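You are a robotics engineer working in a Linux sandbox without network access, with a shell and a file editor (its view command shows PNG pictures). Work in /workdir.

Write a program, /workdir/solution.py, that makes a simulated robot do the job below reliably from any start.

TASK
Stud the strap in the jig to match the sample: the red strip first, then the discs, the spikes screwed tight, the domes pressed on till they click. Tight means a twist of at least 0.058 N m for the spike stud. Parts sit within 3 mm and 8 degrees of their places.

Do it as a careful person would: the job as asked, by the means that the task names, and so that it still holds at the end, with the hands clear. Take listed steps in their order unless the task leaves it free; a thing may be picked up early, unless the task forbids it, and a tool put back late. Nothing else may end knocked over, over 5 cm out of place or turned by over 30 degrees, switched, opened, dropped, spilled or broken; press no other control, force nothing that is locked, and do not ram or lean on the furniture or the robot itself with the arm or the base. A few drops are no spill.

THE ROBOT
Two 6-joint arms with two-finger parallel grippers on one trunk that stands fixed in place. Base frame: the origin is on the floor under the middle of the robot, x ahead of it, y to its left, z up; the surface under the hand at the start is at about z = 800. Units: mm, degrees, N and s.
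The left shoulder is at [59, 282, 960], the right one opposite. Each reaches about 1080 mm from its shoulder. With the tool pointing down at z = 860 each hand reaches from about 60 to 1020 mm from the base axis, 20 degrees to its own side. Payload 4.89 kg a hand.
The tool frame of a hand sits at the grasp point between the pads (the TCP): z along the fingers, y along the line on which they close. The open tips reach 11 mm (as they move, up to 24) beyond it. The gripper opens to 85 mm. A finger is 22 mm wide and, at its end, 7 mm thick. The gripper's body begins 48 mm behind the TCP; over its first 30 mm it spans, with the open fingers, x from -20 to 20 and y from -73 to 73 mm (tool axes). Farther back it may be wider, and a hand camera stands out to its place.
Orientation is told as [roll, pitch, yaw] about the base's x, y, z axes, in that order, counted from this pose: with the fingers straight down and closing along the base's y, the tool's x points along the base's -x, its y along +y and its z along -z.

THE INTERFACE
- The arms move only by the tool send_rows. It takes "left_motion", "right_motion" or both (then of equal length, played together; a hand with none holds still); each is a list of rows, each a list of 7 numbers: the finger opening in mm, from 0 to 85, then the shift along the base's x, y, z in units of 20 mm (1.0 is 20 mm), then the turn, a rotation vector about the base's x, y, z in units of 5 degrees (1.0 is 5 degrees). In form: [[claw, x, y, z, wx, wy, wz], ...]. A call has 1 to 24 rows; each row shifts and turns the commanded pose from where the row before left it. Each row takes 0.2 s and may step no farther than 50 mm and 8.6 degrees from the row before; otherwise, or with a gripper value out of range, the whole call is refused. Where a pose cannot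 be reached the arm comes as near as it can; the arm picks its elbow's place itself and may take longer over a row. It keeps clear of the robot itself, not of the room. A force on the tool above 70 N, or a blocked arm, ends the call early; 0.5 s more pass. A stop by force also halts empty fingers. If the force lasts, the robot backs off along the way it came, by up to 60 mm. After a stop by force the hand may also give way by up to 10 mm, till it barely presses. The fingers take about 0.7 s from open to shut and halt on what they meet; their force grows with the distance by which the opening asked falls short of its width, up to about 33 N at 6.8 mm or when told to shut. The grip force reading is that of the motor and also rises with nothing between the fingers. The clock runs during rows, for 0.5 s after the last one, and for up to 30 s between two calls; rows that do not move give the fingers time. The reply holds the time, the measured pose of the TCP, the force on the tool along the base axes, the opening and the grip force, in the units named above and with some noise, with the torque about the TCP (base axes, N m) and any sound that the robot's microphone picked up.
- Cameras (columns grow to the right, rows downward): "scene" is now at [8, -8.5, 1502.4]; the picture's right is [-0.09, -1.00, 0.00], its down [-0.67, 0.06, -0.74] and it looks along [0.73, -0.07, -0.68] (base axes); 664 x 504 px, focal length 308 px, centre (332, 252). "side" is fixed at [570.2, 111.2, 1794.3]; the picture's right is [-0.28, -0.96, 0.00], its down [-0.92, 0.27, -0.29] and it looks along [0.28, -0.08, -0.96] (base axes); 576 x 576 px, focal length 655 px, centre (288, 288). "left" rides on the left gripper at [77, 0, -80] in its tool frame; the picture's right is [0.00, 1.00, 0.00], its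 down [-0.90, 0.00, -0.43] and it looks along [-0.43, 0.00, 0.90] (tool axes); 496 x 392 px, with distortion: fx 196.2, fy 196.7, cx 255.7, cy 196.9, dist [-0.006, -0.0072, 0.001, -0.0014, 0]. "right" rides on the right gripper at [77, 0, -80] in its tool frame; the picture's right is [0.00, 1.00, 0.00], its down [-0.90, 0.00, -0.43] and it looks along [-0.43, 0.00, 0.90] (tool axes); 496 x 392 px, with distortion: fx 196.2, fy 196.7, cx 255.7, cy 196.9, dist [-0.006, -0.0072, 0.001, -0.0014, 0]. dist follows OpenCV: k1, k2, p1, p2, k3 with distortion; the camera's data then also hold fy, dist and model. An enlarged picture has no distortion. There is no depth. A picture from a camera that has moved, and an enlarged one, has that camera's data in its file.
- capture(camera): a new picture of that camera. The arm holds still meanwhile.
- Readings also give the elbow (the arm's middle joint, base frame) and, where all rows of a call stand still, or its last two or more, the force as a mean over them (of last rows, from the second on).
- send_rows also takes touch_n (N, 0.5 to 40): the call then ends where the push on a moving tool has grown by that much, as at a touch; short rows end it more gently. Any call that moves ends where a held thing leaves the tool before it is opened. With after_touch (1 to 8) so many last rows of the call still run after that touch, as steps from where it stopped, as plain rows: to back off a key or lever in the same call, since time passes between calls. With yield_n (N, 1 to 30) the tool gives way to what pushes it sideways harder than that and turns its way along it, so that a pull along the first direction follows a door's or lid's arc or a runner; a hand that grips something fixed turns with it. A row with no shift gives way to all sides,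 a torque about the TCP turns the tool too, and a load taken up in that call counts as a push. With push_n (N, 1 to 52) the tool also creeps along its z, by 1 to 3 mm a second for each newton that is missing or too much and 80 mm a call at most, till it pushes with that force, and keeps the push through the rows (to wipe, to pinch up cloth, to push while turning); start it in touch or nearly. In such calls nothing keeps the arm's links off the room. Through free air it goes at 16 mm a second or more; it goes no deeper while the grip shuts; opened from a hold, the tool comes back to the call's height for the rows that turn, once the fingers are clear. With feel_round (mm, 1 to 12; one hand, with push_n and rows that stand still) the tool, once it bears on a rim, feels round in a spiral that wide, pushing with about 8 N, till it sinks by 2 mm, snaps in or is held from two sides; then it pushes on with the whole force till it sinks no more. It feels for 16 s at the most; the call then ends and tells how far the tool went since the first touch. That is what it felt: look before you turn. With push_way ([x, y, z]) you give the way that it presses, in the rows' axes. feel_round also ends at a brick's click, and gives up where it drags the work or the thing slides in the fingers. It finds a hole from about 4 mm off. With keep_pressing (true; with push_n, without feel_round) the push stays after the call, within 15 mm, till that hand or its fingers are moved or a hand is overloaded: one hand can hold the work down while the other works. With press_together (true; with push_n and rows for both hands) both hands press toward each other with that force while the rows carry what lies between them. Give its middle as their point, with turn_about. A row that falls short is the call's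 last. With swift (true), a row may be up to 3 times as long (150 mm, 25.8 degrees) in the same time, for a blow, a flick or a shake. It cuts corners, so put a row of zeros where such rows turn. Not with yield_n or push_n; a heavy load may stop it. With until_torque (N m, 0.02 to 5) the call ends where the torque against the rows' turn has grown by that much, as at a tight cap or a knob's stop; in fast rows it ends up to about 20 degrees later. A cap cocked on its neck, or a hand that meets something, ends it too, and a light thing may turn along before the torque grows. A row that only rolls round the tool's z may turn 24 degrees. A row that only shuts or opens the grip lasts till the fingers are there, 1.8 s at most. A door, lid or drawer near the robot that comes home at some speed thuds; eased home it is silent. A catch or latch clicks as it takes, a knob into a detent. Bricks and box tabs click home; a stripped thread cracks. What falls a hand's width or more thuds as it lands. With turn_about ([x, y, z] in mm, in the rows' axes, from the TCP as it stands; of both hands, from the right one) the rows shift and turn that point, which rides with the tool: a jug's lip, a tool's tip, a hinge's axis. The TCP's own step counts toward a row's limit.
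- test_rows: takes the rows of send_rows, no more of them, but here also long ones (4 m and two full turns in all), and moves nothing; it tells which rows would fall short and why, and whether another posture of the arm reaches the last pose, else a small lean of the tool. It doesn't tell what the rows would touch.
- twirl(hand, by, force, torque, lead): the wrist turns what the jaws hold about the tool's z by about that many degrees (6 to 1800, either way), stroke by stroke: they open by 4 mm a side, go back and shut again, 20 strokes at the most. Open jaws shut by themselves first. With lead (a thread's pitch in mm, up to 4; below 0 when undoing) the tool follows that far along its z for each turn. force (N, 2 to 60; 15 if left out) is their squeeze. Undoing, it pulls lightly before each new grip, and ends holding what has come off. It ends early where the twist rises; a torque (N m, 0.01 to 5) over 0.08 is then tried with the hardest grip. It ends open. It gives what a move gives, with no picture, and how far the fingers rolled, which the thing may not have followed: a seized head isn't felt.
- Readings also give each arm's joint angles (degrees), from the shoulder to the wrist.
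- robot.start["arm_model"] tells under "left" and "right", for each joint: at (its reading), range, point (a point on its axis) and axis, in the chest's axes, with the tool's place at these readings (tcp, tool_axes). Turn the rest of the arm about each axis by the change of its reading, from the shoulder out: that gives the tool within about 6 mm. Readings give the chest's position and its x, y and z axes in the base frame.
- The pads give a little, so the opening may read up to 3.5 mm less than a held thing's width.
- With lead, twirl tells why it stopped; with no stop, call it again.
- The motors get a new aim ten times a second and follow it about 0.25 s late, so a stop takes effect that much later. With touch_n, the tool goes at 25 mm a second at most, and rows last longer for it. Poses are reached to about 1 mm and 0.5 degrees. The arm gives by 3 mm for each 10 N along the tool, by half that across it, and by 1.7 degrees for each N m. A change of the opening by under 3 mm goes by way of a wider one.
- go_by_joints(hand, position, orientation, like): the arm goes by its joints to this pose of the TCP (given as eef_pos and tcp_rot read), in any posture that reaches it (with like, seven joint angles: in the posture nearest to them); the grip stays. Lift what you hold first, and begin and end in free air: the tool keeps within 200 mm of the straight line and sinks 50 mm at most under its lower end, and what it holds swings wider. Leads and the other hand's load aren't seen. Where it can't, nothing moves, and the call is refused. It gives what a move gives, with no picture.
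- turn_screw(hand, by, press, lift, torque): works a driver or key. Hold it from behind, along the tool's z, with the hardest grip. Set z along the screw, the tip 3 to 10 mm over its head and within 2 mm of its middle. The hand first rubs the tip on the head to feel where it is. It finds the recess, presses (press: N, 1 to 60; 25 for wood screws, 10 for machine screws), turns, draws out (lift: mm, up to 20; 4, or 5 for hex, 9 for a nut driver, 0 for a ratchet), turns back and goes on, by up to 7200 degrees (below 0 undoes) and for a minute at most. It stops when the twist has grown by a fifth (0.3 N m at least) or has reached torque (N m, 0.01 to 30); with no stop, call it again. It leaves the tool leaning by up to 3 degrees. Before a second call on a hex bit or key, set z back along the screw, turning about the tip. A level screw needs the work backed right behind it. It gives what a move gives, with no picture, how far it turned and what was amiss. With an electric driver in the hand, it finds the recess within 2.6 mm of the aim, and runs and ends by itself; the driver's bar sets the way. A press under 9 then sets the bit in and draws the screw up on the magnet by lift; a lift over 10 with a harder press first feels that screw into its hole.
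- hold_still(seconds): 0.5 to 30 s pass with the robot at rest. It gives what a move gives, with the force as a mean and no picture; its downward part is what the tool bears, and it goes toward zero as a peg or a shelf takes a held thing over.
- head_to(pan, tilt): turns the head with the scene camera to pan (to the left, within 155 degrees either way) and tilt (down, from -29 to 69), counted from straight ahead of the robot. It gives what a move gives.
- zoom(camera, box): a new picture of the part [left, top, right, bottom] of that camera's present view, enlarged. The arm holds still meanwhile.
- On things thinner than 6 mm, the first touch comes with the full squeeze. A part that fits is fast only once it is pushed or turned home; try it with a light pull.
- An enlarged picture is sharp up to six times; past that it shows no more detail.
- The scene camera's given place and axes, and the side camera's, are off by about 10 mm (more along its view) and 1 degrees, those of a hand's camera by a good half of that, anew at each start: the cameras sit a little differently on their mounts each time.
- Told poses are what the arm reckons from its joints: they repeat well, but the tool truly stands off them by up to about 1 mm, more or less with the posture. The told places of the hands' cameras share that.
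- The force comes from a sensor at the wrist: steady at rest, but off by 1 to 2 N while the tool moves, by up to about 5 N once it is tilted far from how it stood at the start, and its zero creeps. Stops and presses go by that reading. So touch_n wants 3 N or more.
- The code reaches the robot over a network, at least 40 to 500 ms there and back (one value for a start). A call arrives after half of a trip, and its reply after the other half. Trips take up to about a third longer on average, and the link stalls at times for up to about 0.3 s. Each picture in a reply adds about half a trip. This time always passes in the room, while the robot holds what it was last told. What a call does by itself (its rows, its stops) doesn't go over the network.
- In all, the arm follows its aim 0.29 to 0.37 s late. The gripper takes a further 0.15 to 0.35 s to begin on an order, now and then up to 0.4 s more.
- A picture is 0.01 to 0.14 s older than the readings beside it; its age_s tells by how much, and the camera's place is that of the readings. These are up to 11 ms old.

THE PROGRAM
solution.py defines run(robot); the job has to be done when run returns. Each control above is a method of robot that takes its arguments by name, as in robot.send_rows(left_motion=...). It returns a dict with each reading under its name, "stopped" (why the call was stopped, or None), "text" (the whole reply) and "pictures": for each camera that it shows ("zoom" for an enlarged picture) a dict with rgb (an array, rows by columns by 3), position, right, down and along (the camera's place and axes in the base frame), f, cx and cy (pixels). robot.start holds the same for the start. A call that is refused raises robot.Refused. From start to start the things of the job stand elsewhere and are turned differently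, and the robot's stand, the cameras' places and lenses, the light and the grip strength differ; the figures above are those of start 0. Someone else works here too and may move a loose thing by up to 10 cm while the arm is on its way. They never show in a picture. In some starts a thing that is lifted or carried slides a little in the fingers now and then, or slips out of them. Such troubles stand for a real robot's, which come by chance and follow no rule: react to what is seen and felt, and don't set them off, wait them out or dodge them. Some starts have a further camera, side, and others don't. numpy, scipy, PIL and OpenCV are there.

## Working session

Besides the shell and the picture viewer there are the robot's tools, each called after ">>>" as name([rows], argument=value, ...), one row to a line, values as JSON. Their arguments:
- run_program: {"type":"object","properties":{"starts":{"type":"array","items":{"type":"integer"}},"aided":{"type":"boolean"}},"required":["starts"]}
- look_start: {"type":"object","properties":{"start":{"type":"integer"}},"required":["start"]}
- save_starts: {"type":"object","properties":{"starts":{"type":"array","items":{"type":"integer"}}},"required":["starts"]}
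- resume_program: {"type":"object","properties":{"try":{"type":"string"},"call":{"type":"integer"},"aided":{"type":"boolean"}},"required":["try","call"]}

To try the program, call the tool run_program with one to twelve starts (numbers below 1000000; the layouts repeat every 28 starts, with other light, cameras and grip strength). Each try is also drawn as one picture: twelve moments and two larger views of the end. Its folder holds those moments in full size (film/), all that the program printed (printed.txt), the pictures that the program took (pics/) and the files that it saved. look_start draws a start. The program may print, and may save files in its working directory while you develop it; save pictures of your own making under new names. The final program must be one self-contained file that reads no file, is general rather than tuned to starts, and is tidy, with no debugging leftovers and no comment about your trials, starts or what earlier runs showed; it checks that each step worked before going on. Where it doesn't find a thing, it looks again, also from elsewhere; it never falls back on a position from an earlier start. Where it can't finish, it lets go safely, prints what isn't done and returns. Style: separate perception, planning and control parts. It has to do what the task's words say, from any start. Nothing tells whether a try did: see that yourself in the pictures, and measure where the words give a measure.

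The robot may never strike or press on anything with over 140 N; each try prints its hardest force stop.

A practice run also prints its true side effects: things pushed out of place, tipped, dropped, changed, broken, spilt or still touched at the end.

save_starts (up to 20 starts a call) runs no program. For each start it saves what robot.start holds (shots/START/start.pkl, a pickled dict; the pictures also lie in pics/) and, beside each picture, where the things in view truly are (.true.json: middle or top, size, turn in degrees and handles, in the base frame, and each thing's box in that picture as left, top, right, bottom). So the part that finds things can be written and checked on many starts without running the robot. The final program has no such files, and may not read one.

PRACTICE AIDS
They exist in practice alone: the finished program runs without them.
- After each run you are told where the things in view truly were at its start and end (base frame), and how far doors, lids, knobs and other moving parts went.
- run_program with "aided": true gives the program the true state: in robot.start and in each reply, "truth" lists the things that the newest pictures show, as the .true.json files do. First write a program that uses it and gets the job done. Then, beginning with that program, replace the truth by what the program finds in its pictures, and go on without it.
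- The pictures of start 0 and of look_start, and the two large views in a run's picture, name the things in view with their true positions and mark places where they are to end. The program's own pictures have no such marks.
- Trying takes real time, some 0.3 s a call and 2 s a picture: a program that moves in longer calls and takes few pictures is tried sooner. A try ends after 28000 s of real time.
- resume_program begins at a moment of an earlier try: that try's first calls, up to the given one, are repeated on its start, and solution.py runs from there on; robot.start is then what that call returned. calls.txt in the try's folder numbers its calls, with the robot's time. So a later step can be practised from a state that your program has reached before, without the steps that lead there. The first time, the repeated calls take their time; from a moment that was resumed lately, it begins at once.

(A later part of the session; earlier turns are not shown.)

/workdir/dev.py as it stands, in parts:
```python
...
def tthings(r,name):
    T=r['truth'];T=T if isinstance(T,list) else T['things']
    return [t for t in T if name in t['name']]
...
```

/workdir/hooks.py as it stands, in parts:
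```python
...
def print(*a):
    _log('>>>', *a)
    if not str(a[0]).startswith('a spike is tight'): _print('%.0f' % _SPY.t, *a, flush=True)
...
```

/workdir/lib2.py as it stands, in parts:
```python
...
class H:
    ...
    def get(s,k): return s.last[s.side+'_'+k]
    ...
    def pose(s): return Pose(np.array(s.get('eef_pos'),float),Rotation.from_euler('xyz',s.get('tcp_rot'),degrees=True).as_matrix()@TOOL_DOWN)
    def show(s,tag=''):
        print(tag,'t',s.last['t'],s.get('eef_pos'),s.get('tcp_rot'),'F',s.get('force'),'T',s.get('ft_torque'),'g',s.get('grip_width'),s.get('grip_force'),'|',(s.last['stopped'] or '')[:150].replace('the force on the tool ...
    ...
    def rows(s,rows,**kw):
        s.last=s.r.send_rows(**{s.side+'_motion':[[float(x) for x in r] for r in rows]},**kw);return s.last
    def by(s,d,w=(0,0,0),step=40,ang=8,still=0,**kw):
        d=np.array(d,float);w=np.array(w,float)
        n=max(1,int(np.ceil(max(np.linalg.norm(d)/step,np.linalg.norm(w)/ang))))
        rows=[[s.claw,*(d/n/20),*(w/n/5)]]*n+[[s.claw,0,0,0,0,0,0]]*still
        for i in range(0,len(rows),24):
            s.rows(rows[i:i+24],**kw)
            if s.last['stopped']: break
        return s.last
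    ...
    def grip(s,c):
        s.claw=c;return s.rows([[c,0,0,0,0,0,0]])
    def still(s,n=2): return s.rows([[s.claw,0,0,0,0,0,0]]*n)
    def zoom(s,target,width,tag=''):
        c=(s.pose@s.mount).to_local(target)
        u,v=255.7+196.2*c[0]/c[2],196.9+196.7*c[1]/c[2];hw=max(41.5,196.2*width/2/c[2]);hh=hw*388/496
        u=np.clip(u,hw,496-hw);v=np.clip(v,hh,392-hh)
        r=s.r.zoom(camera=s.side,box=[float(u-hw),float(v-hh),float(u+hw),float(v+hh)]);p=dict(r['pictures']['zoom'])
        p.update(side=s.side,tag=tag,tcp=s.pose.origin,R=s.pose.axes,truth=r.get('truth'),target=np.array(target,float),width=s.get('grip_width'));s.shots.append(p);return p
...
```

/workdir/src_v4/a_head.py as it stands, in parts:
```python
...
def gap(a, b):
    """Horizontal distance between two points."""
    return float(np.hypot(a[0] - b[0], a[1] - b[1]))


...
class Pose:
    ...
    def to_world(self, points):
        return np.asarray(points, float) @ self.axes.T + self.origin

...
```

```bash
cd /workdir; for r in 013_start3 014_start3 015_start3 016_start3; do echo "== $r"; cat runs/$r/printed.txt | cut -c1-330 | head -70; done
```

```text
== 013_start3
at spike t 131.2 [588.8, -89.6, 834.9] [-0.2, 0.2, 0.0] F [0.2, -0.3, 0.9] T [0.04, 0.06, 0.02] g 26.5 0.1 |  | 
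gripped t 132.8 [588.8, -89.6, 834.8] [-0.2, 0.2, 0.0] F [0.5, -0.6, 1.2] T [0.09, 0.1, 0.02] g 12.4 41.3 |  | 
   truth {'name': 'spike stud', 'centre': [589.0, -90.0, 822.0], 'yaw': 110.0, 'tilt': 0, 'foot_top_z': [809.0, 835.0]}
lifted t 134.1 [588.5, -89.7, 869.6] [-0.2, 0.2, 0.0] F [0.1, -0.8, 0.6] T [0.1, 0.03, -0.03] g 12.4 41.0 |  | 
   truth {'name': 'spike stud', 'centre': [589.0, -90.0, 857.0], 'yaw': 110.0, 'tilt': 0, 'foot_top_z': [844.0, 870.0]}
over t 135.8 [614.8, -11.8, 853.5] [-0.2, 0.2, 0.0] F [0.7, -0.5, 0.5] T [0.08, 0.11, 0.0] g 12.4 40.8 |  | 
   truth {'name': 'spike stud', 'centre': [615.0, -12.0, 841.0], 'yaw': 110.0, 'tilt': 0, 'foot_top_z': [828.0, 853.0]}
down t 138.6 [614.7, -11.9, 849.8] [-0.1, 0.2, 0.0] F [0.2, 0.1, 1.0] T [0.0, 0.0, 0.0] g 12.4 41.0 | stopped in row 10 (right hand): TOUCH | 
   truth {'name': 'spike stud', 'centre': [615.0, -12.0, 837.0], 'yaw': 110.0, 'tilt': 0, 'foot_top_z': [824.0, 850.0]}
twirl t 167.9 [614.4, -11.5, 849.6] [0.1, -0.1, 0.2] F [0.2, 0.1, 0.6] T [-0.03, 0.03, -0.02] g 19.1 0.1 |  | fingers rolled: 360.0 / strokes: 4
{'stopped': None, 't': 167.9, 'fingers rolled': 360.0, 'strokes': 4}
   truth {'name': 'spike stud', 'centre': [615.0, -12.0, 836.0], 'yaw': 109.0, 'tilt': 0, 'foot_top_z': [823.0, 849.0]}
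twirl t 197.9 [614.9, -11.4, 849.4] [0.4, -0.2, -0.1] F [0.2, -0.2, -0.2] T [0.04, 0.05, 0.0] g 19.1 0.1 |  | fingers rolled: 360.0 / strokes: 4
{'stopped': None, 't': 197.9, 'fingers rolled': 360.0, 'strokes': 4}
   truth {'name': 'spike stud', 'centre': [614.0, -11.0, 836.0], 'yaw': 109.0, 'tilt': 0, 'foot_top_z': [823.0, 848.0]}
twirl t 227.8 [614.6, -11.4, 849.0] [0.7, -0.2, 0.2] F [0.0, 0.1, 0.4] T [-0.01, 0.03, 0.0] g 19.1 0.1 |  | fingers rolled: 360.0 / strokes: 4
{'stopped': None, 't': 227.8, 'fingers rolled': 360.0, 'strokes': 4}
   truth {'name': 'spike stud', 'centre': [614.0, -11.0, 835.0], 'yaw': 109.0, 'tilt': 0, 'foot_top_z': [822.0, 848.0]}
   truth {'name': 'spike stud', 'centre': [614.0, -11.0, 835.0], 'yaw': 109.0, 'tilt': 0, 'foot_top_z': [822.0, 848.0]}
at dome t 237.6 [599.9, -175.9, 834.5] [0.2, -0.1, 89.9] F [-0.1, -0.4, 0.3] T [0.04, 0.02, 0.0] g 26.0 0.1 |  | 
gripped t 239.2 [599.9, -175.9, 834.5] [0.2, -0.1, 89.9] F [0.4, -0.4, 0.5] T [0.03, 0.09, -0.01] g 14.1 40.7 |  | 
   truth {'name': 'dome stud', 'centre': [600.0, -176.0, 816.0], 'yaw': 161.0, 'tilt': 0, 'foot_top_z': [809.0, 823.0]}
lifted t 240.7 [599.7, -176.1, 884.6] [0.5, -0.1, 89.9] F [-0.3, -0.8, 0.4] T [0.11, -0.02, -0.01] g 14.1 41.0 |  | 
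   truth {'name': 'dome stud', 'centre': [600.0, -176.0, 866.0], 'yaw': 161.0, 'tilt': 0, 'foot_top_z': [859.0, 873.0]}
over t 246.2 [615.1, 22.3, 850.3] [0.1, 0.2, 89.9] F [-0.1, -0.4, 0.6] T [0.06, 0.02, -0.01] g 14.1 41.0 |  | 
   truth {'name': 'dome stud', 'centre': [615.0, 22.0, 832.0], 'yaw': 161.0, 'tilt': 0, 'foot_top_z': [825.0, 839.0]}
down t 250.4 [614.5, 23.0, 841.5] [0.1, 0.1, 89.9] F [-0.3, -0.3, 1.2] T [0.07, -0.02, 0.01] g 14.1 41.2 | stopped in row 15 (right hand): TOUCH | heard: snap
   truth {'name': 'dome stud', 'centre': [614.0, 23.0, 823.0], 'yaw': 161.0, 'tilt': 0, 'foot_top_z': [816.0, 830.0]}
push 5 t 252.5 [614.5, 23.0, 841.4] [0.1, 0.2, 89.9] F [-1.2, -1.2, 4.9] T [0.09, -0.02, 0.01] g 14.1 41.2 |  | 
   truth {'name': 'dome stud', 'centre': [615.0, 23.0, 823.0], 'yaw': 161.0, 'tilt': 0, 'foot_top_z': [816.0, 830.0]}
push 10 t 254.6 [614.7, 23.0, 841.4] [0.1, 0.2, 89.9] F [-1.8, -1.6, 9.4] T [0.02, 0.05, 0.02] g 14.1 40.8 |  | 
   truth {'name': 'dome stud', 'centre': [615.0, 23.0, 823.0], 'yaw': 161.0, 'tilt': 0, 'foot_top_z': [816.0, 830.0]}
push 15 t 256.6 [615.0, 23.0, 841.3] [0.0, 0.2, 89.9] F [-2.8, -2.0, 15.2] T [-0.08, 0.09, 0.0] g 14.1 40.5 |  | 
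   truth {'name': 'dome stud', 'centre': [615.0, 23.0, 823.0], 'yaw': 161.0, 'tilt': 0, 'foot_top_z': [816.0, 830.0]}
push 20 t 258.7 [615.0, 22.6, 841.4] [-0.2, 0.1, 89.8] F [-1.3, -2.6, 21.1] T [-0.05, 0.11, -0.01] g 14.1 41.3 |  | 
   truth {'name': 'dome stud', 'centre': [615.0, 23.0, 823.0], 'yaw': 161.0, 'tilt': 0, 'foot_top_z': [816.0, 830.0]}
push 25 t 260.7 [615.5, 22.8, 839.9] [-0.2, 0.1, 89.8] F [-2.5, -3.4, 24.9] T [-0.03, 0.13, -0.01] g 14.1 40.5 |  | 
   truth {'name': 'dome stud', 'centre': [615.0, 23.0, 823.0], 'yaw': 162.0, 'tilt': 0, 'foot_top_z': [816.0, 830.0]}
push 30 t 262.8 [615.5, 22.8, 839.9] [-0.2, 0.1, 89.8] F [-3.5, -3.8, 29.7] T [-0.09, 0.16, -0.01] g 14.1 41.1 |  | 
   truth {'name': 'dome stud', 'centre': [615.0, 23.0, 823.0], 'yaw': 162.0, 'tilt': 0, 'foot_top_z': [816.0, 830.0]}
   truth {'name': 'dome stud', 'centre': [615.0, 23.0, 823.0], 'yaw': 162.0, 'tilt': 0, 'foot_top_z': [816.0, 830.0]}
== 014_start3
twirl t 292.5 [614.0, -11.9, 848.5] [0.2, 0.2, -130.1] F [0.3, -0.6, 0.4] T [0.1, 0.07, 0.01] g 18.9 0.1 |  | fingers rolled: 1030.0 / strokes: 7
t: 292.5
left_eef_pos: [499.7, 419.6, 1080.6]
left_tcp_rot: [0.3, 0.1, 0.0]
left_force: [0.0, 0.2, -0.2]
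left_mean force: [0.2, -0.07, -0.12]
left_ft_torque: [-0.01, -0.02, 0.0]
left_grip_width: 31.5
left_grip_force: 0.0
left_joint angles: [-17.5, -9.3, 0.0, 107.6, 98.3, 90.3, -17.5]
left_elbow: [-2.8, 393.1, 1379.0]
right_eef_pos: [614.0, -11.9, 848.5]
right_tcp_rot: [0.2, 0.2, -130.1]
right_force: [0.3, -0.6, 0.4]
right_mean force: [0.23, -0.78, 0.61]
right_ft_torque: [0.1, 0.07, 0.01]
right_grip_width: 18.9
right_grip_force: 0.1
right_joint angles: [25.2, 35.5, 0.0, 88.0, 123.8, 90.1, 155.3]
right_elbow: [279.9, -308.9, 1306.1]
chest position: [-0.1, 0.1, 960.0]
chest axes: [[1.0, 0.0, 0.0], [0.0, 1.0, 0.0], [0.0, 0.0, 1.0]]
head pan, tilt: [1.5, 47.9]
fingers rolled: 1030.0
strokes: 7
   truth {'name': 'spike stud', 'centre': [614.0, -11.0, 833.0], 'yaw': 157.0, 'tilt': 0, 'foot_top_z': [820.0, 846.0]}
grip t 294.1 [614.0, -11.8, 848.5] [0.3, 0.2, -130.1] F [0.0, -0.4, 0.3] T [0.06, 0.02, 0.0] g 12.4 40.5 |  | 
[0.01, 0.01, 0.03, 0.02, 0.02, 0.02, 0.02, 0.02]
hold t 309.2 [614.0, -11.9, 848.5] [0.2, 0.2, -130.1] F [0.2, -0.4, 0.7] T [0.08, 0.07, 0.01] g 12.4 41.0 |  | 
hold t 312.9 [614.0, -11.9, 848.5] [0.2, 0.2, -130.1] F [0.3, -0.5, 0.5] T [0.07, 0.07, 0.02] g 12.4 41.0 |  | 
hold t 316.5 [614.0, -11.9, 848.5] [0.2, 0.2, -130.1] F [0.5, -0.3, 0.6] T [0.06, 0.12, 0.02] g 12.4 40.2 |  | 
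[0.2, 0.2, -132.1] [0.0, 0.0, 0.0]  
   truth {'name': 'spike stud', 'centre': [614.0, -11.0, 833.0], 'yaw': 155.0, 'tilt': 0, 'foot_top_z': [820.0, 846.0]}
[0.2, 0.2, -134.1] [0.01, 0.01, 0.01]  
[0.2, 0.2, -135.8] [0.02, 0.02, 0.02]  
[0.2, 0.2, -138.0] [0.02, 0.02, 0.02]  
   truth {'name': 'spike stud', 'centre': [614.0, -11.0, 833.0], 'yaw': 149.0, 'tilt': 0, 'foot_top_z': [820.0, 846.0]}
[0.2, 0.2, -140.1] [0.03, 0.03, 0.03]  
[0.2, 0.2, -142.2] [0.02, 0.02, 0.03]  
[0.2, 0.2, -143.8] [0.02, 0.01, 0.01]  
   truth {'name': 'spike stud', 'centre': [614.0, -11.0, 833.0], 'yaw': 143.0, 'tilt': 0, 'foot_top_z': [820.0, 846.0]}
[0.2, 0.2, -145.9] [0.02, 0.02, 0.01]  
[0.2, 0.2, -148.0] [0.01, 0.02, 0.01]  
[0.2, 0.2, -150.0] [0.03, 0.04, 0.02]  
   truth {'name': 'spike stud', 'centre': [614.0, -12.0, 833.0], 'yaw': 137.0, 'tilt': 0, 'foot_top_z': [820.0, 846.0]}
[0.2, 0.3, -150.0] [0.04, 0.04, 0.04] right hand out of reach, approached as far as the arm can: row 1 (row 1: joint 6 at its end (1 is at the shoulder); short by 1.0 mm and 6.0 degrees) 
[0.2, 0.3, -150.4] [0.03, 0.03, 0.03] right hand out of reach, approached as far as the arm can: row 1 (row 1: joint 6 at its end (1 is at the shoulder); short by 1.0 mm and 6.0 degrees) 
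[-0.5, 0.5, -150.4] [0.02, 0.03, 0.03] right hand out of reach, approached as far as the arm can: row 1 (row 1: joint 6 at its end (1 is at the shoulder); short by 1.0 mm and 6.0 degrees) 
   truth {'name': 'spike stud', 'centre': [616.0, -14.0, 833.0], 'yaw': 136.0, 'tilt': 0, 'foot_top_z': [820.0, 846.0]}
[-0.7, 0.5, -150.8] [0.01, 0.01, 0.0] right hand out of reach, approached as far as the arm can: row 1 (row 1: joint 6 at its end (1 is at the shoulder); short by 1.0 mm and 6.0 degrees) 
[-0.7, 0.6, -150.8] [0.02, 0.02, 0.01] right hand out of reach, approached as far as the arm can: row 1 (row 1: joint 6 at its end (1 is at the shoulder); short by 1.0 mm and 6.0 degrees) 
[-1.1, 0.2, -151.2] [-0.01, -0.01, 0.0] right hand out of reach, approached as far as the arm can: row 1 (row 1: joint 6 at its end (1 is at the shoulder); short by 1.0 mm and 6.0 degrees) 
   truth {'name': 'spike stud', 'centre': [618.0, -17.0, 833.0], 'yaw': 135.0, 'tilt': 1, 'foot_top_z': [820.0, 846.0]}
[-1.1, 0.3, -151.3] [0.02, 0.02, 0.02] right hand out of reach, approached as far as the arm can: row 1 (row 1: joint 6 at its end (1 is at the shoulder); short by 1.0 mm and 6.0 degrees) 
[-1.2, 0.3, -151.6] [0.01, 0.02, 0.01] right hand out of reach, approached as far as the arm can: row 1 (row 1: joint 6 at its end (1 is at the shoulder); short by 1.0 mm and 6.0 degrees) 
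[-1.3, 0.3, -151.5] [0.02, 0.01, 0.01] right hand out of reach, approached as far as the arm can: row 1 (row 1: joint 6 at its end (1 is at the shoulder); short by 1.0 mm and 6.0 degrees) 
   truth {'name': 'spike stud', 'centre': [619.0, -20.0, 833.0], 'yaw': 135.0, 'tilt': 1, 'foot_top_z': [820.0, 846.0]}
[-1.7, 0.6, -151.9] [0.02, 0.03, 0.02] right hand out of reach, approached as far as the arm can: row 1 (row 1: joint 6 at its end (1 is at the shoulder); short by 1.0 mm and 6.0 degrees) 
[-1.9, 0.7, -151.9] [0.0, 0.03, 0.03] right hand out of reach, approached as far as the arm can: row 1 (row 1: joint 6 at its end (1 is at the shoulder); short by 1.0 mm and 6.0 degrees) 
[-2.1, 0.4, -152.2] [0.01, 0.0, 0.03] right hand out of reach, approached as far as the arm can: row 1 (row 1: joint 6 at its end (1 is at the shoulder); short by 1.0 mm and 6.0 degrees) 
   truth {'name': 'spike stud', 'centre': [620.0, -24.0, 833.0], 'yaw': 134.0, 'tilt': 1, 'foot_top_z': [820.0, 846.0]}
[-2.2, 0.5, -152.5] [0.0, 0.01, 0.01] right hand out of reach, approached as far as the arm can: row 1 (row 1: joint 6 at its end (1 is at the shoulder); short by 1.0 mm and 6.0 degrees) 
[-2.3, 0.5, -152.4] [0.02, 0.01, 0.01] right hand out of reach, approached as far as the arm can: row 1 (row 1: joint 6 at its end (1 is at the shoulder); short by 1.0 mm and 6.0 degrees) 
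== 015_start3
back t 231.6 [615.0, -11.5, 848.7] [-0.8, 0.3, -170.1] F [0.2, -0.7, 0.4] T [0.03, 0.03, 0.01] g 12.0 6.6 |  | 
-165.0 5.602008104324341
turn t 235.4 [615.0, -11.8, 848.2] [-0.6, 0.8, -140.1] F [0.4, 0.0, 0.5] T [-0.03, 0.06, 0.01] g 12.0 6.7 |  | 
165.0 26.71449899673462
   truth {'name': 'spike stud', 'centre': [615.0, -12.0, 834.0], 'yaw': 145.0, 'tilt': 0, 'foot_top_z': [821.0, 847.0]}
back t 241.1 [615.1, -11.7, 847.7] [-1.1, 0.3, -170.1] F [-0.6, -0.6, 0.8] T [0.07, -0.06, 0.0] g 12.4 8.3 |  | 
-165.1 36.48910355567932
turn t 245.3 [614.9, -11.6, 847.3] [-0.6, 0.7, -140.0] F [0.2, 0.3, 0.7] T [-0.05, 0.04, 0.01] g 12.4 8.3 |  | 
164.9 61.059468030929565
   truth {'name': 'spike stud', 'centre': [615.0, -12.0, 834.0], 'yaw': 176.0, 'tilt': 0, 'foot_top_z': [821.0, 847.0]}
back t 250.8 [615.0, -11.6, 847.6] [-0.9, 0.5, -170.3] F [-0.6, -0.2, 0.4] T [-0.02, -0.03, 0.01] g 12.0 8.7 |  | 
-164.9 71.76003789901733
turn t 255.1 [614.9, -11.6, 847.4] [-0.6, 0.7, -140.4] F [-0.2, -0.8, -0.3] T [0.07, -0.01, 0.01] g 12.0 9.0 |  | 
165.2 99.2520399093628
   truth {'name': 'spike stud', 'centre': [615.0, -12.0, 833.0], 'yaw': -153.0, 'tilt': 1, 'foot_top_z': [820.0, 846.0]}
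back t 260.7 [615.0, -11.6, 846.8] [-0.9, 0.6, -170.0] F [0.3, -0.2, 0.4] T [0.03, 0.08, 0.01] g 12.4 8.4 |  | 
-165.1 112.36911082267761
turn t 262.9 [614.9, -11.5, 846.7] [0.0, -1.1, 69.9] F [0.5, 0.0, 0.3] T [0.03, 0.12, 0.0] g 12.4 9.5 | stopped in row 7 (right hand): the torque grew by the amount asked | 
-45.0 125.38067722320557
   truth {'name': 'spike stud', 'centre': [615.0, -12.0, 833.0], 'yaw': 118.0, 'tilt': 0, 'foot_top_z': [820.0, 846.0]}
   truth {'name': 'spike stud', 'centre': [615.0, -12.0, 833.0], 'yaw': 118.0, 'tilt': 0, 'foot_top_z': [820.0, 846.0]}
back t 266.2 [614.9, -11.4, 846.7] [-0.9, 0.6, -169.2] F [-0.1, -0.3, 0.8] T [0.05, 0.01, 0.01] g 18.9 0.0 |  | 
grip t 267.6 [614.9, -11.6, 846.8] [-0.8, 0.6, -169.3] F [0.3, -1.0, 0.9] T [0.02, 0.07, 0.0] g 12.4 8.3 |  | 
9.5 -162.6 [0.03, 0.11, 0.05] 8.6 
9.5 -159.9 [0.0, 0.05, 0.03] 8.7 
9.5 -156.8 [0.1, 0.07, 0.02] 8.8 
9.5 -153.7 [0.13, 0.05, 0.03] 9.6 
9.5 -150.7 [0.08, 0.14, 0.03] 8.5 
9.5 -147.7 [0.11, 0.13, 0.03] 9.4 
9.5 -145.0 [0.12, 0.2, 0.01] 8.9 
9.5 -141.7 [0.09, 0.0, 0.02] 8.6 
9.5 -133.9 [0.08, 0.06, 0.03] 8.6 
9.5 -125.9 [0.02, 0.09, 0.05] 9.0 
9.5 -117.7 [-0.01, 0.0, 0.03] 8.9 
   truth {'name': 'spike stud', 'centre': [615.0, -11.0, 833.0], 'yaw': 118.0, 'tilt': 0, 'foot_top_z': [820.0, 846.0]}
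grip t 280.9 [614.9, -11.6, 846.8] [-0.9, -0.2, 142.5] F [-0.1, -0.2, 0.1] T [0.03, 0.02, 0.01] g 12.4 18.9 |  | 
7.5 -112.8 [0.05, 0.06, 0.04] 18.7 
7.5 -107.9 [0.02, 0.05, 0.03] 18.8 
7.5 -102.9 [0.01, -0.02, 0.07] 19.0 
7.5 -98.0 [0.04, 0.1, 0.07] 18.9 
   truth {'name': 'spike stud', 'centre': [615.0, -11.0, 833.0], 'yaw': 110.0, 'tilt': 0, 'foot_top_z': [820.0, 846.0]}
grip t 286.7 [614.8, -11.9, 846.7] [-1.0, -0.4, 122.4] F [0.2, -0.4, 0.1] T [0.05, 0.08, 0.03] g 12.0 41.0 |  | 
0 -92.8 [0.0, 0.08, 0.08] 40.6 
0 -87.9 [0.02, 0.09, 0.11] 41.0 
0 -82.9 [0.06, 0.04, 0.12] 40.2 
0 -77.8 [0.11, 0.07, 0.13] 41.1 
0 -72.9 [-0.02, 0.06, 0.15] 40.4 
0 -68.0 [0.08, -0.01, 0.16] 40.7 
0 -53.0 [0.05, 0.15, 0.09] 40.4 
0 -38.1 [0.01, 0.07, 0.19] 40.4 
0 -22.9 [-0.03, -0.05, 0.1] 40.3 
0 -7.9 [0.13, 0.05, 0.14] 40.7 
   truth {'name': 'spike stud', 'centre': [614.0, -12.0, 833.0], 'yaw': 82.0, 'tilt': 0, 'foot_top_z': [820.0, 846.0]}
open t 299.3 [614.8, -11.5, 846.6] [0.4, -1.0, 32.7] F [0.5, -0.8, 0.3] T [0.12, 0.1, 0.02] g 19.1 0.1 |  | 
284.1989960670471
== 016_start3
down (4, 0) [619.1 -12.  851.8] t 13.4 [619.3, -12.5, 851.1] [-0.1, 0.2, 0.0] F [0.2, -0.5, 0.8] T [0.08, 0.05, -0.01] g 12.4 41.2 | stopped in row 4 (right hand): TOUCH | 
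   truth {'name': 'spike stud', 'centre': [620.0, -12.0, 838.0], 'yaw': 110.0, 'tilt': 0, 'foot_top_z': [825.0, 851.0]}
   truth {'name': 'waist strap', 'centre': [615.0, 90.0, 817.0], 'yaw': -90.0, 'tilt': 0, 'foot_top_z': [809.0, 825.0]}
up t 14.7 [619.4, -12.4, 854.4] [-0.1, 0.2, 0.0] F [0.7, -0.1, 0.0] T [0.01, 0.13, -0.01] g 12.4 41.4 |  | 
down (3, 0) [618.2 -12.3 852.3] t 19.8 [618.2, -12.3, 851.2] [-0.1, 0.2, 0.0] F [0.4, 0.2, 1.2] T [-0.03, 0.06, 0.01] g 12.4 40.7 | stopped in row 4 (right hand): TOUCH | 
   truth {'name': 'spike stud', 'centre': [619.0, -12.0, 838.0], 'yaw': 110.0, 'tilt': 0, 'foot_top_z': [825.0, 851.0]}
   truth {'name': 'waist strap', 'centre': [615.0, 90.0, 817.0], 'yaw': -90.0, 'tilt': 0, 'foot_top_z': [809.0, 825.0]}
up t 21.0 [618.3, -12.3, 854.3] [-0.1, 0.2, 0.0] F [0.1, 0.1, 0.2] T [-0.03, 0.04, -0.01] g 12.4 40.6 |  | 
down (2, 0) [617.3 -12.4 852.1] t 23.6 [617.3, -12.5, 851.2] [-0.1, 0.2, 0.0] F [1.0, -0.2, 1.6] T [0.03, 0.14, -0.01] g 12.4 40.5 | stopped in row 4 (right hand): TOUCH | 
   truth {'name': 'spike stud', 'centre': [618.0, -12.0, 838.0], 'yaw': 110.0, 'tilt': 0, 'foot_top_z': [825.0, 851.0]}
   truth {'name': 'waist strap', 'centre': [615.0, 90.0, 817.0], 'yaw': -90.0, 'tilt': 0, 'foot_top_z': [809.0, 825.0]}
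up t 24.8 [617.0, -12.4, 854.2] [-0.1, 0.2, 0.0] F [0.2, -0.4, 0.5] T [0.06, 0.05, 0.0] g 12.4 41.3 |  | 
down (1, 0) [615.8 -12.4 851.8] t 27.3 [615.2, -12.3, 850.3] [-0.1, 0.2, 0.0] F [-0.1, 0.0, 0.9] T [0.01, 0.09, 0.01] g 12.4 41.3 | stopped in row 4 (right hand): TOUCH | 
   truth {'name': 'spike stud', 'centre': [616.0, -12.0, 837.0], 'yaw': 109.0, 'tilt': 0, 'foot_top_z': [824.0, 850.0]}
   truth {'name': 'waist strap', 'centre': [616.0, 90.0, 817.0], 'yaw': -90.0, 'tilt': 0, 'foot_top_z': [809.0, 826.0]}
up t 28.7 [617.0, -12.2, 854.2] [-0.1, -0.1, 0.0] F [0.3, -0.6, -0.4] T [0.08, 0.05, 0.0] g 12.4 40.6 |  | 
down (0, 0) [614.5 -12.5 852.6] t 32.5 [614.4, -12.2, 850.1] [-0.1, 0.0, 0.0] F [0.0, -0.8, 1.1] T [0.12, 0.0, 0.01] g 12.4 41.1 | stopped in row 5 (right hand): TOUCH | 
   truth {'name': 'spike stud', 'centre': [615.0, -12.0, 837.0], 'yaw': 109.0, 'tilt': 0, 'foot_top_z': [824.0, 850.0]}
   truth {'name': 'waist strap', 'centre': [615.0, 90.0, 817.0], 'yaw': -90.0, 'tilt': 0, 'foot_top_z': [809.0, 825.0]}
up t 33.9 [614.6, -12.3, 853.2] [-0.1, 0.0, 0.0] F [-0.2, 0.0, -0.7] T [-0.01, -0.01, -0.01] g 12.4 40.5 |  | 
down (-1, 0) [613.5 -12.3 852.2] t 37.9 [614.3, -12.3, 850.2] [-0.1, -0.1, 0.0] F [0.5, -0.1, 0.6] T [0.02, 0.03, -0.01] g 12.4 40.5 | stopped in row 6 (right hand): TOUCH | 
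   truth {'name': 'spike stud', 'centre': [615.0, -12.0, 837.0], 'yaw': 109.0, 'tilt': 0, 'foot_top_z': [824.0, 850.0]}
   truth {'name': 'waist strap', 'centre': [615.0, 90.0, 817.0], 'yaw': -90.0, 'tilt': 0, 'foot_top_z': [809.0, 825.0]}
up t 39.4 [613.2, -12.3, 853.0] [-0.1, 0.0, 0.0] F [0.8, -1.3, 0.6] T [0.18, 0.13, -0.01] g 12.4 40.7 |  | 
down (-2, 0) [613.5 -12.4 852.2] t 43.4 [613.6, -12.2, 850.4] [-0.1, -0.2, 0.0] F [3.3, -0.3, 1.6] T [0.07, 0.03, 0.0] g 12.4 40.7 | stopped in row 6 (right hand): TOUCH | 
   truth {'name': 'spike stud', 'centre': [614.0, -12.0, 837.0], 'yaw': 109.0, 'tilt': 0, 'foot_top_z': [824.0, 850.0]}
   truth {'name': 'waist strap', 'centre': [615.0, 90.0, 817.0], 'yaw': -90.0, 'tilt': 1, 'foot_top_z': [809.0, 826.0]}
up t 44.7 [612.2, -12.3, 852.9] [-0.1, 0.0, 0.0] F [0.7, 0.1, -0.4] T [-0.02, 0.11, -0.01] g 12.4 41.3 |  | 
down (-3, 0) [612.4 -12.3 852.4] t 47.4 [613.2, -12.3, 850.3] [-0.1, -0.1, 0.0] F [1.3, -0.2, 1.4] T [0.03, 0.04, 0.01] g 12.4 40.4 | stopped in row 5 (right hand): TOUCH | 
   truth {'name': 'spike stud', 'centre': [614.0, -12.0, 837.0], 'yaw': 109.0, 'tilt': 0, 'foot_top_z': [824.0, 850.0]}
   truth {'name': 'waist strap', 'centre': [614.0, 90.0, 817.0], 'yaw': -90.0, 'tilt': 0, 'foot_top_z': [809.0, 825.0]}
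up t 48.8 [611.9, -12.4, 853.0] [-0.1, 0.0, 0.0] F [0.3, 0.0, 0.6] T [0.0, 0.08, 0.0] g 12.4 41.0 |  | 
down (0, 3) [615.3  -9.  852.1] t 51.4 [615.3, -8.0, 851.0] [-0.1, -0.1, 0.0] F [0.4, -0.4, 1.0] T [0.06, 0.06, 0.0] g 12.4 40.8 | stopped in row 5 (right hand): TOUCH | 
   truth {'name': 'spike stud', 'centre': [616.0, -8.0, 838.0], 'yaw': 109.0, 'tilt': 0, 'foot_top_z': [825.0, 851.0]}
   truth {'name': 'waist strap', 'centre': [614.0, 90.0, 817.0], 'yaw': -90.0, 'tilt': 0, 'foot_top_z': [809.0, 825.0]}
up t 52.7 [615.4, -8.2, 854.3] [-0.1, -0.1, 0.0] F [0.3, -0.3, 0.1] T [0.04, 0.06, 0.0] g 12.4 41.1 |  | 
down (0, 2) [615.3 -10.4 852.2] t 55.2 [615.4, -10.2, 851.1] [-0.1, -0.1, 0.0] F [0.2, -0.4, 0.1] T [0.06, 0.02, 0.0] g 12.4 40.9 | stopped in row 4 (right hand): TOUCH | 
   truth {'name': 'spike stud', 'centre': [616.0, -10.0, 838.0], 'yaw': 109.0, 'tilt': 0, 'foot_top_z': [825.0, 851.0]}
   truth {'name': 'waist strap', 'centre': [614.0, 90.0, 817.0], 'yaw': -90.0, 'tilt': 0, 'foot_top_z': [809.0, 825.0]}
up t 56.5 [615.1, -10.2, 854.2] [-0.1, 0.0, 0.0] F [0.1, -0.2, -0.3] T [0.03, 0.03, -0.01] g 12.4 41.1 |  | 
down (0, 1) [614.8 -11.1 851.9] t 60.2 [614.8, -11.3, 850.0] [-0.2, 0.1, 0.0] F [0.8, -0.1, 1.3] T [0.0, 0.12, 0.0] g 12.4 41.0 | stopped in row 4 (right hand): TOUCH | 
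   truth {'name': 'spike stud', 'centre': [615.0, -12.0, 837.0], 'yaw': 109.0, 'tilt': 0, 'foot_top_z': [824.0, 850.0]}
   truth {'name': 'waist strap', 'centre': [615.0, 90.0, 817.0], 'yaw': -90.0, 'tilt': 0, 'foot_top_z': [809.0, 825.0]}
up t 61.6 [615.0, -11.5, 853.6] [-0.3, 0.1, 0.0] F [0.4, 0.0, -0.1] T [-0.02, 0.07, -0.02] g 12.4 40.8 |  | 
down (0, -1) [614.9 -12.5 851.9] t 64.2 [615.0, -12.5, 850.2] [0.2, 0.2, 0.0] F [0.3, -0.3, 0.5] T [0.05, 0.06, 0.01] g 12.4 40.9 | stopped in row 5 (right hand): TOUCH | 
   truth {'name': 'spike stud', 'centre': [615.0, -13.0, 837.0], 'yaw': 109.0, 'tilt': 0, 'foot_top_z': [824.0, 850.0]}
   truth {'name': 'waist strap', 'centre': [615.0, 89.0, 817.0], 'yaw': -90.0, 'tilt': 0, 'foot_top_z': [809.0, 825.0]}
up t 65.5 [615.0, -12.5, 853.1] [0.2, 0.2, 0.0] F [0.0, -0.3, 0.2] T [0.04, 0.02, -0.01] g 12.4 40.5 |  | 
down (0, -2) [615.1 -14.1 851.9] t 69.3 [614.9, -14.3, 850.1] [0.1, 0.3, 0.0] F [0.1, -3.7, 1.9] T [-0.02, 0.07, -0.02] g 12.4 40.3 | stopped in row 5 (right hand): TOUCH | 
   truth {'name': 'spike stud', 'centre': [615.0, -14.0, 837.0], 'yaw': 109.0, 'tilt': 0, 'foot_top_z': [824.0, 850.0]}
   truth {'name': 'waist strap', 'centre': [615.0, 87.0, 817.0], 'yaw': -90.0, 'tilt': 0, 'foot_top_z': [809.0, 825.0]}
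up t 70.6 [615.1, -13.3, 853.0] [0.2, 0.3, 0.0] F [0.3, 0.3, 0.3] T [-0.04, 0.06, 0.02] g 12.4 40.8 |  | 
down (0, -3) [615.1 -15.2 852.1] t 73.2 [615.2, -14.9, 850.2] [0.2, 0.2, 0.0] F [0.0, 0.7, 1.9] T [-0.12, 0.05, -0.01] g 12.4 40.9 | stopped in row 5 (right hand): TOUCH | 
   truth {'name': 'spike stud', 'centre': [615.0, -15.0, 837.0], 'yaw': 109.0, 'tilt': 1, 'foot_top_z': [824.0, 850.0]}
   truth {'name': 'waist strap', 'centre': [615.0, 87.0, 817.0], 'yaw': -90.0, 'tilt': 0, 'foot_top_z': [809.0, 825.0]}
up t 74.5 [614.9, -15.0, 853.3] [0.2, 0.3, 0.0] F [0.7, 0.3, 0.3] T [-0.04, 0.11, 0.0] g 12.4 40.9 |  | 
down t 77.1 [614.9, -11.6, 851.0] [0.3, -0.2, 0.0] F [0.2, -0.7, 1.0] T [0.1, 0.04, 0.0] g 12.4 40.6 | stopped in row 4 (right hand): TOUCH | 
   truth {'name': 'spike stud', 'centre': [634.0, -3.0, 818.0], 'yaw': 128.0, 'tilt': 107, 'foot_top_z': [807.0, 829.0]}
leaned t 85.0 [613.6, -11.9, 851.1] [0.5, 2.5, -174.6] F [-0.2, -0.5, 0.7] T [0.07, 0.01, 0.0] g 22.1 0.1 |  | 
turn t 90.0 [614.2, -12.0, 851.2] [1.8, 1.8, -134.3] F [-0.3, -0.9, 0.3] T [0.12, -0.02, 0.01] g 6.3 0.1 |  | 
   truth {'name': 'spike stud', 'centre': [636.0, -5.0, 818.0], 'yaw': 124.0, 'tilt': 108, 'foot_top_z': [807.0, 829.0]}
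   truth {'name': 'waist strap', 'centre': [615.0, 87.0, 817.0], 'yaw': -90.0, 'tilt': 0, 'foot_top_z': [809.0, 825.0]}
turn t 98.7 [613.7, -11.8, 851.2] [1.7, 1.8, -134.5] F [0.6, -0.5, 0.3] T [0.06, 0.11, 0.01] g 7.1 0.0 |  | 
   truth {'name': 'spike stud', 'centre': [636.0, -4.0, 818.0], 'yaw': 124.0, 'tilt': 107, 'foot_top_z': [807.0, 829.0]}
   truth {'name': 'waist strap', 'centre': [615.0, 87.0, 817.0], 'yaw': -90.0, 'tilt': 0, 'foot_top_z': [809.0, 825.0]}
turn t 107.9 [613.9, -11.7, 851.2] [1.9, 1.8, -134.7] F [0.9, -1.2, 0.8] T [0.17, 0.16, 0.0] g 8.0 0.1 |  | 
   truth {'name': 'spike stud', 'centre': [636.0, -4.0, 818.0], 'yaw': 124.0, 'tilt': 107, 'foot_top_z': [807.0, 829.0]}
   truth {'name': 'waist strap', 'centre': [615.0, 87.0, 817.0], 'yaw': -90.0, 'tilt': 0, 'foot_top_z': [809.0, 825.0]}
248.45740699768066
```

```bash
cd /workdir; tail -60 runs/014_start3/solution.py; cat lib0.py | head -80
```

```text
import sys; sys.path.insert(0,'/workdir')
from lib2 import *
def run(robot):
    h=H(robot,'right');py=-12
    for i in range(1):
        h.last=robot.twirl(hand='right',by=1800,torque=0.075,lead=0.7);h.show('twirl');print(h.last['text'])
        tell(h.zoom([615,py,830],60,'s'),'spike',[615,py])
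    h.grip(0);h.show('grip')
    def tq(n=4):
        v=[]
        for i in range(n): h.still(3);v.append(h.get('ft_torque')[2])
        return v
    print(tq(8))
    h.last=robot.hold_still(seconds=3);h.show('hold')
    h.last=robot.hold_still(seconds=3);h.show('hold')
    h.last=robot.hold_still(seconds=3);h.show('hold')
    for i in range(24):
        h.by([0,0,0],[0,0,-2 if i<10 else -6]);e=h.extra();print(h.get('tcp_rot'),tq(3),e,h.extra())
        if i%3==0: tell(h.zoom([615,py,830],60,'s'),'spike',[615,py])
    save(h)
import numpy as np, cv2, pickle, time
from scipy.spatial.transform import Rotation as Rot
R0=np.diag([-1.,1.,-1.])
def rpy2R(r): return Rot.from_euler('xyz',r,degrees=True).as_matrix()@R0
def R2rpy(R): return Rot.from_matrix(R@R0).as_euler('xyz',degrees=True)
class Arm:
    def __init__(s,robot,side):
        s.r=robot;s.side=side;s.last=robot.start
        s.p=np.array(robot.start[side+'_eef_pos'],float);s.R=rpy2R(robot.start[side+'_tcp_rot']);s.g=min(85,robot.start[side+'_grip_width'])
    def pos(s): return np.array(s.last[s.side+'_eef_pos'],float)
    def rot(s): return rpy2R(s.last[s.side+'_tcp_rot'])
    def sync(s): s.p=s.pos();s.R=s.rot()
    def show(s,tag=''):
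        l=s.last;k=s.side
        print(tag,'t',l['t'],l[k+'_eef_pos'],l[k+'_tcp_rot'],'F',l[k+'_force'],'T',l[k+'_ft_torque'],'g',l[k+'_grip_width'],l[k+'_grip_force'],'J',l[k+'_joint angles'],l['stopped'],list(l['pictures']))
    def rows(s,rows,**kw):
        s.last=s.r.send_rows(**{s.side+'_motion':[[float(x) for x in r] for r in rows]},**kw);return s.last
    def move(s,p=None,R=None,g=None,step=35,ang=7,**kw):
        p=s.p if p is None else np.array(p,float);R=s.R if R is None else R
        if g is not None: s.g=g
        d=p-s.p;w=Rot.from_matrix(R@s.R.T).as_rotvec(degrees=True)
        n=max(1,int(np.ceil(max(np.linalg.norm(d)/step,np.linalg.norm(w)/ang))))
        row=[s.g,*(d/n/20),*(w/n/5)]
        while n>0:
            k=min(n,24);s.rows([row]*k,**kw);n-=k
            if s.last['stopped']: s.sync();return s.last
        s.p=p;s.R=R
        return s.last
    def grip(s,g):
        s.g=g;return s.rows([[g,0,0,0,0,0,0]])
```

```bash
cd /workdir; cat lib2.py | head -90; grep -n -B8 -A3 "tug True" runs/020_start30/log.txt | head -30 | cut -c1-200; sed -n 360,410p runs/020_start30/calls.txt | tr '\n' ';'
```

```text
import sys; sys.path.insert(0,'/workdir')
from dev import *
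from kin0 import Kin
TOOL_DOWN=np.diag([-1.,1.,-1.])
def tool(heading,lean=0.): return turn(UP,heading)@turn(Y_AXIS,-lean)@TOOL_DOWN
def tip_reach(w):
    s=-0.096+w/114;return 24+57*(np.sqrt(1-s*s)-0.995)
class H:
    def __init__(s,robot,side):
        s.r=robot;s.side=side;s.last=robot.start;s.claw=float(min(85,s.get('grip_width')));s.n=0
        s.shots=[]
        if s.get('grip_force')>5: s.claw=0.
        st=pickle.load(open('/workdir/shots/3/start.pkl','rb'))
        s.kin=Kin(st,side)
        s.mount=Pose(np.array([77,0,-80.]),np.array([[0,1,0],[-.9,0,-.435],[-.435,0,.9]]).T)
    def get(s,k): return s.last[s.side+'_'+k]
    @property
    def pose(s): return Pose(np.array(s.get('eef_pos'),float),Rotation.from_euler('xyz',s.get('tcp_rot'),degrees=True).as_matrix()@TOOL_DOWN)
    def show(s,tag=''):
        print(tag,'t',s.last['t'],s.get('eef_pos'),s.get('tcp_rot'),'F',s.get('force'),'T',s.get('ft_torque'),'g',s.get('grip_width'),s.get('grip_force'),'|',(s.last['stopped'] or '')[:150].replace('the force on the tool changed by as much as was asked','TOUCH').split('; the comm')[0],'|',s.extra())
    def extra(s):
        return ' / '.join(l for l in s.last['text'].split('\n') if l and not l.startswith(('left_','right_','t:','chest','head pan','left joints','right joints','stopped')))
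    def extra0(s):
        return ' / '.join(l for l in s.last['text'].split('\n') if l and not l.startswith(('left_','right_','t:','chest','head pan')))
    def rows(s,rows,**kw):
        s.last=s.r.send_rows(**{s.side+'_motion':[[float(x) for x in r] for r in rows]},**kw);return s.last
    def by(s,d,w=(0,0,0),step=40,ang=8,still=0,**kw):
        d=np.array(d,float);w=np.array(w,float)
        n=max(1,int(np.ceil(max(np.linalg.norm(d)/step,np.linalg.norm(w)/ang))))
        rows=[[s.claw,*(d/n/20),*(w/n/5)]]*n+[[s.claw,0,0,0,0,0,0]]*still
        for i in range(0,len(rows),24):
            s.rows(rows[i:i+24],**kw)
            if s.last['stopped']: break
        return s.last
    def to(s,T,claw=None,fine=False,**kw):
        if claw is not None: s.claw=claw
        p=s.pose;s.by(T.origin-p.origin,turn_between(p.axes,T.axes),**kw)
        if fine:
            for i in range(4):
                p=s.pose;d=T.origin-p.origin;w=turn_between(p.axes,T.axes)
                if abs(d).max()<=.55 and abs(w).max()<.35: break
                s.by(np.round(d),np.round(w*2)/2,still=1)
    def grip(s,c):
        s.claw=c;return s.rows([[c,0,0,0,0,0,0]])
    def still(s,n=2): return s.rows([[s.claw,0,0,0,0,0,0]]*n)
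    def zoom(s,target,width,tag=''):
        c=(s.pose@s.mount).to_local(target)
        u,v=255.7+196.2*c[0]/c[2],196.9+196.7*c[1]/c[2];hw=max(41.5,196.2*width/2/c[2]);hh=hw*388/496
        u=np.clip(u,hw,496-hw);v=np.clip(v,hh,392-hh)
        r=s.r.zoom(camera=s.side,box=[float(u-hw),float(v-hh),float(u+hw),float(v+hh)]);p=dict(r['pictures']['zoom'])
        p.update(side=s.side,tag=tag,tcp=s.pose.origin,R=s.pose.axes,truth=r.get('truth'),target=np.array(target,float),width=s.get('grip_width'));s.shots.append(p);return p
def tell(p,name,near=None):
    for t in tthings(p,name):
        if near is None or gap(t['centre'],near)<25: print('   truth',{k:v for k,v in t.items() if k not in('box','size')})
def save(*hands): pickle.dump(dict(shots=[p for h in hands for p in h.shots]),open('shots.pkl','wb'))
def P(x,y,z,R): return Pose(np.array([x,y,z],float),R)
50-[ 404| 736|c325]   taken g24.0/21 F[-0.7  0.4 -0.8] [-0.27 -0.   21.55]
51-[ 411| 751|c328]   down at -102.0 off [ 0.07 -0.67  2.5 ] fall 2.4 lean 0.0 g24.0/20 F[-0.7  0.6  0.7]
52-[ 419| 766|c335]   inspect disc 0.33 at [-101.8    0.4    9.2] tilt 1 err [-1.   0.8 -0.1] true tilt 0 off [-0.41  0.17  0.18] tilt 0.6
53-[ 432| 785|c342]    locate 0.22 [ 1.34 -0.78  0.01]
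54-[ 438| 796|c348]   close right guess spike 0.35 t0 [-229.  -45.] -> spike 0.35 at [-229.1  -45.    13. ] tilt 0 err [ 0.6 -0.3 -0.2] true tilt 0
55-[ 438| 796|c348] take right spike lean -0 head 15 x -0.0 hold 2.0
56-[ 448| 811|c353]   taken g12.4/20 F[-1.2  0.2 -1.3] [-0.11 -0.   26.76]
57-[ 458| 833|c357]   down at -102.0 off [-0.18 -0.21  3.93] fall -2.4 lean 0.0 g12.4/21 F[-0.2  0.2 -0.3]
58:[ 467| 889|c363]   tug True g12.4/13 F[-0.8  0.8 -0.7]
59-[ 553|1179|c407]   tighten 0.012 [0.02 0.03 0.03 0.03 0.07 0.05 0.05 0.06 0.05 0.08 0.02 0.06 0.06 0.03 0.04 0.03] roll -109 g12.4/21 F[-0.5  0.9 -1. ]
60-[ 578|1266|c426]   tighten 0.000 [0.02 0.03 0.04 0.03 0.1  0.06 0.04 0.05 0.08 0.07 0.08 0.05 0.05 0.03 0.02 0.02] roll -109 g12.4/21 F[-1.   0.  -0.8]
61-[ 606|1364|c446]   tighten -0.010 [0.03 0.03 0.03 0.03 0.07 0.1  0.05 0.07 0.07 0.08 0.09 0.04 0.04 0.02 0.01 0.01] roll -109 g12.4/20 F[-0.1  0.2 -0.4]
--
63-[ 656|1543|c485]   tighten -0.007 [0.02 0.01 0.02 0.02 0.06 0.07 0.04 0.06 0.07 0.07 0.05 0.03 0.03 0.01 0.   0.  ] roll -109 g12.4/21 F[-0.9  0.3 -0.3]
64-[ 684|1638|c505]   tighten 0.043 [ 0.02  0.    0.   -0.01  0.07  0.08  0.07  0.05  0.05  0.05  0.05  0.06  0.06  0.04  0.04  0.04] roll -110 g12.4/21 F[-0.3  1.2 -0.5]
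65-[ 700|1684|c514]   inspect spike 0.32 at [-101.7   -0.6   23.7] tilt 0 err [ 0.4  0.2 -0.5] true tilt 0 off [ 0.64  0.32 -0.27] tilt 0.2
66-[ 705|1694|c520]    locate 0.32 [0.62 0.31 0.23]
67-[ 711|1703|c526]   close right guess spike 0.37 t0 [-237.    3.] -> spike 0.37 at [-237.3    3.7   13. ] tilt 0 err [ 0.5 -0.1 -0.2] true tilt 0
68-[ 711|1703|c526] take right spike lean -0 head 15 x 0.0 hold 2.0
69-[ 722|1717|c532]   taken g12.4/21 F[-0.9  0.2 -0.4] [-0.02 -0.   25.09]
70-[ 732|1740|c536]   down at -34.0 off [-0.2  -0.32  4.5 ] fall -0.8 lean 0.0 g12.4/21 F[-0.6  0.9  0.2]
71:[ 742|1788|c542]   tug True g12.4/13 F[-1.   0.8 -0.9]
72-[ 827|2056|c584]   tighten 0.081 [-0.01 -0.01 -0.01 -0.01  0.04  0.06  0.05  0.12  0.12  0.06  0.05  0.05] roll -137 g12.4/20 F[-0.5  0.7 -0.5]
73-[ 827|2056|c584] >>> a spike is tight at 0.081 N m
74-[ 836|2071|c591]   inspect spike 0.35 at [-33.7   0.8  24.4] tilt 1 err [ 0.7 -0.5  0.1] true tilt 0 off [-0.72  0.41  0.36] tilt 0.6
--
80-[ 871|2142|c615] take right spike lean 17 head -149 x -5.5 hold 2.2
81-[ 882|2165|c620]   taken g12.4/21 F[ 0.3  1.2 -1.2] [-5.16  0.   22.56]
82-[ 882|2165|c620] put down [-270.  -30.] head 60 tilt 14 fall 4.4
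83-[ 903|2216|c633]    locate 0.33 [-0.48  0.34  0.21]
360 464.1 s send_rows;361 465.0 s send_rows;362 466.4 s send_rows;363 467.3 s send_rows;364 468.6 s send_rows;365 472.4 s send_rows;366 473.7 s send_rows;367 477.4 s send_rows;368 478.8 s send_rows;369 482.7 s send_rows;370 484.0 s send_rows;371 487.7 s send_rows;372 489.2 s send_rows;373 493.0 s send_rows;374 494.1 s send_rows;375 495.4 s send_rows;376 499.5 s send_rows;377 501.2 s send_rows;378 505.0 s send_rows;379 506.1 s send_rows;380 507.5 s send_rows;381 511.3 s send_rows;382 512.6 s send_rows;383 516.3 s send_rows;384 517.7 s send_rows;385 521.4 s send_rows;386 522.8 s send_rows;387 526.5 s send_rows;388 527.8 s send_rows;389 532.3 s send_rows;390 534.0 s send_rows;391 537.8 s send_rows;392 538.9 s send_rows;393 539.8 s send_rows;394 540.8 s send_rows;395 541.7 s send_rows;396 543.0 s send_rows;397 544.0 s send_rows;398 544.9 s send_rows;399 545.8 s send_rows;400 546.7 s send_rows;401 547.7 s send_rows;402 548.6 s send_rows;403 549.5 s send_rows;404 550.4 s send_rows;405 551.3 s send_rows;406 552.3 s send_rows;407 553.2 s send_rows;408 554.7 s send_rows;409 559.1 s send_rows;410 560.4 s send_rows;
```

```bash
cd /workdir; cat > solution.py <<'E'
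import sys; sys.path.insert(0,'/workdir')
from lib2 import *
def run(robot):
    h=H(robot,'right');h.claw=7.7
    P0=h.pose.to_world([0,0,26.]);h.show('begin')
    def yaw():
        p=h.zoom(P0,60,'s');L=[t for t in tthings(p,'spike') if gap(t['centre'],P0)<15]
        return (L[0]['yaw'],L[0]['centre'],L[0]['foot_top_z']) if L else None
    def roll(d,step=23,still=0,**k):
        n=max(1,int(np.ceil(abs(d)/step)));z=h.pose.z
        return h.rows([[h.claw,0,0,0,*(z*d/n/5)]]*n+[[h.claw,0,0,0,0,0,0]]*still,**k)
    def tw(): return h.get('ft_torque')[2]
    def j(): return h.get('joint angles')[-1]
    print(yaw(),j())
    last=yaw()[0]
    for i in range(5):
        h.grip(19.2);roll(-330);h.by([0,0,-0.6]);h.grip(9.5);roll(330);y=yaw();print('stroke',y,j(),tw(),h.get('grip_force'))
        d=(last-y[0])%360;last=y[0]
        if abs(d-330)>12: break
    h.grip(19.2);roll(-330)
    for claw,n in ((9.5,3),(7.7,5),(0,12)):
        h.grip(claw);idle=[]
        for k in range(3): h.still(1);idle.append(tw())
        print('claw',claw,h.get('grip_force'),'idle',idle)
        for k in range(n):
            roll(5);print('  step',j(),tw(),yaw()[0])
    for thr in (0.05,0.06,0.07,0.08,0.1):
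        h.grip(19.2);h.grip(0);a=j();t0=tw();roll(24,step=2,until_torque=thr);print('until',thr,'turned %.1f'%(j()-a),t0,tw(),h.last['stopped'],yaw()[0])
    h.grip(19.2);roll(-200);h.grip(0);roll(160);print('fast',tw(),yaw())
    h.grip(19.2);roll(-160)
    for tq in (0.06,0.09):
        h.last=robot.twirl(hand='right',by=120,torque=tq,lead=0.7,force=60);h.claw=19.2;h.show('twirl %.2f'%tq);print(yaw())
    h.grip(0);h.still(1);print('undo idle',tw(),j())
    for k in range(10):
        roll(-4);print('  undo',j(),tw(),yaw()[0])
E
grep -n "def tthings" -A6 dev.py
```

```text
5:def tthings(r,name):
6-    T=r['truth'];T=T if isinstance(T,list) else T['things']
7-    return [t for t in T if name in t['name']]
8-def load(s):
9-    D=pickle.load(open(f'/workdir/data/{s}.pkl','rb'))
10-    def pic(p):
11-        x=D['fix'][p['side']];p=dict(p);p['cx']+=.5;p['cy']+=.5
```

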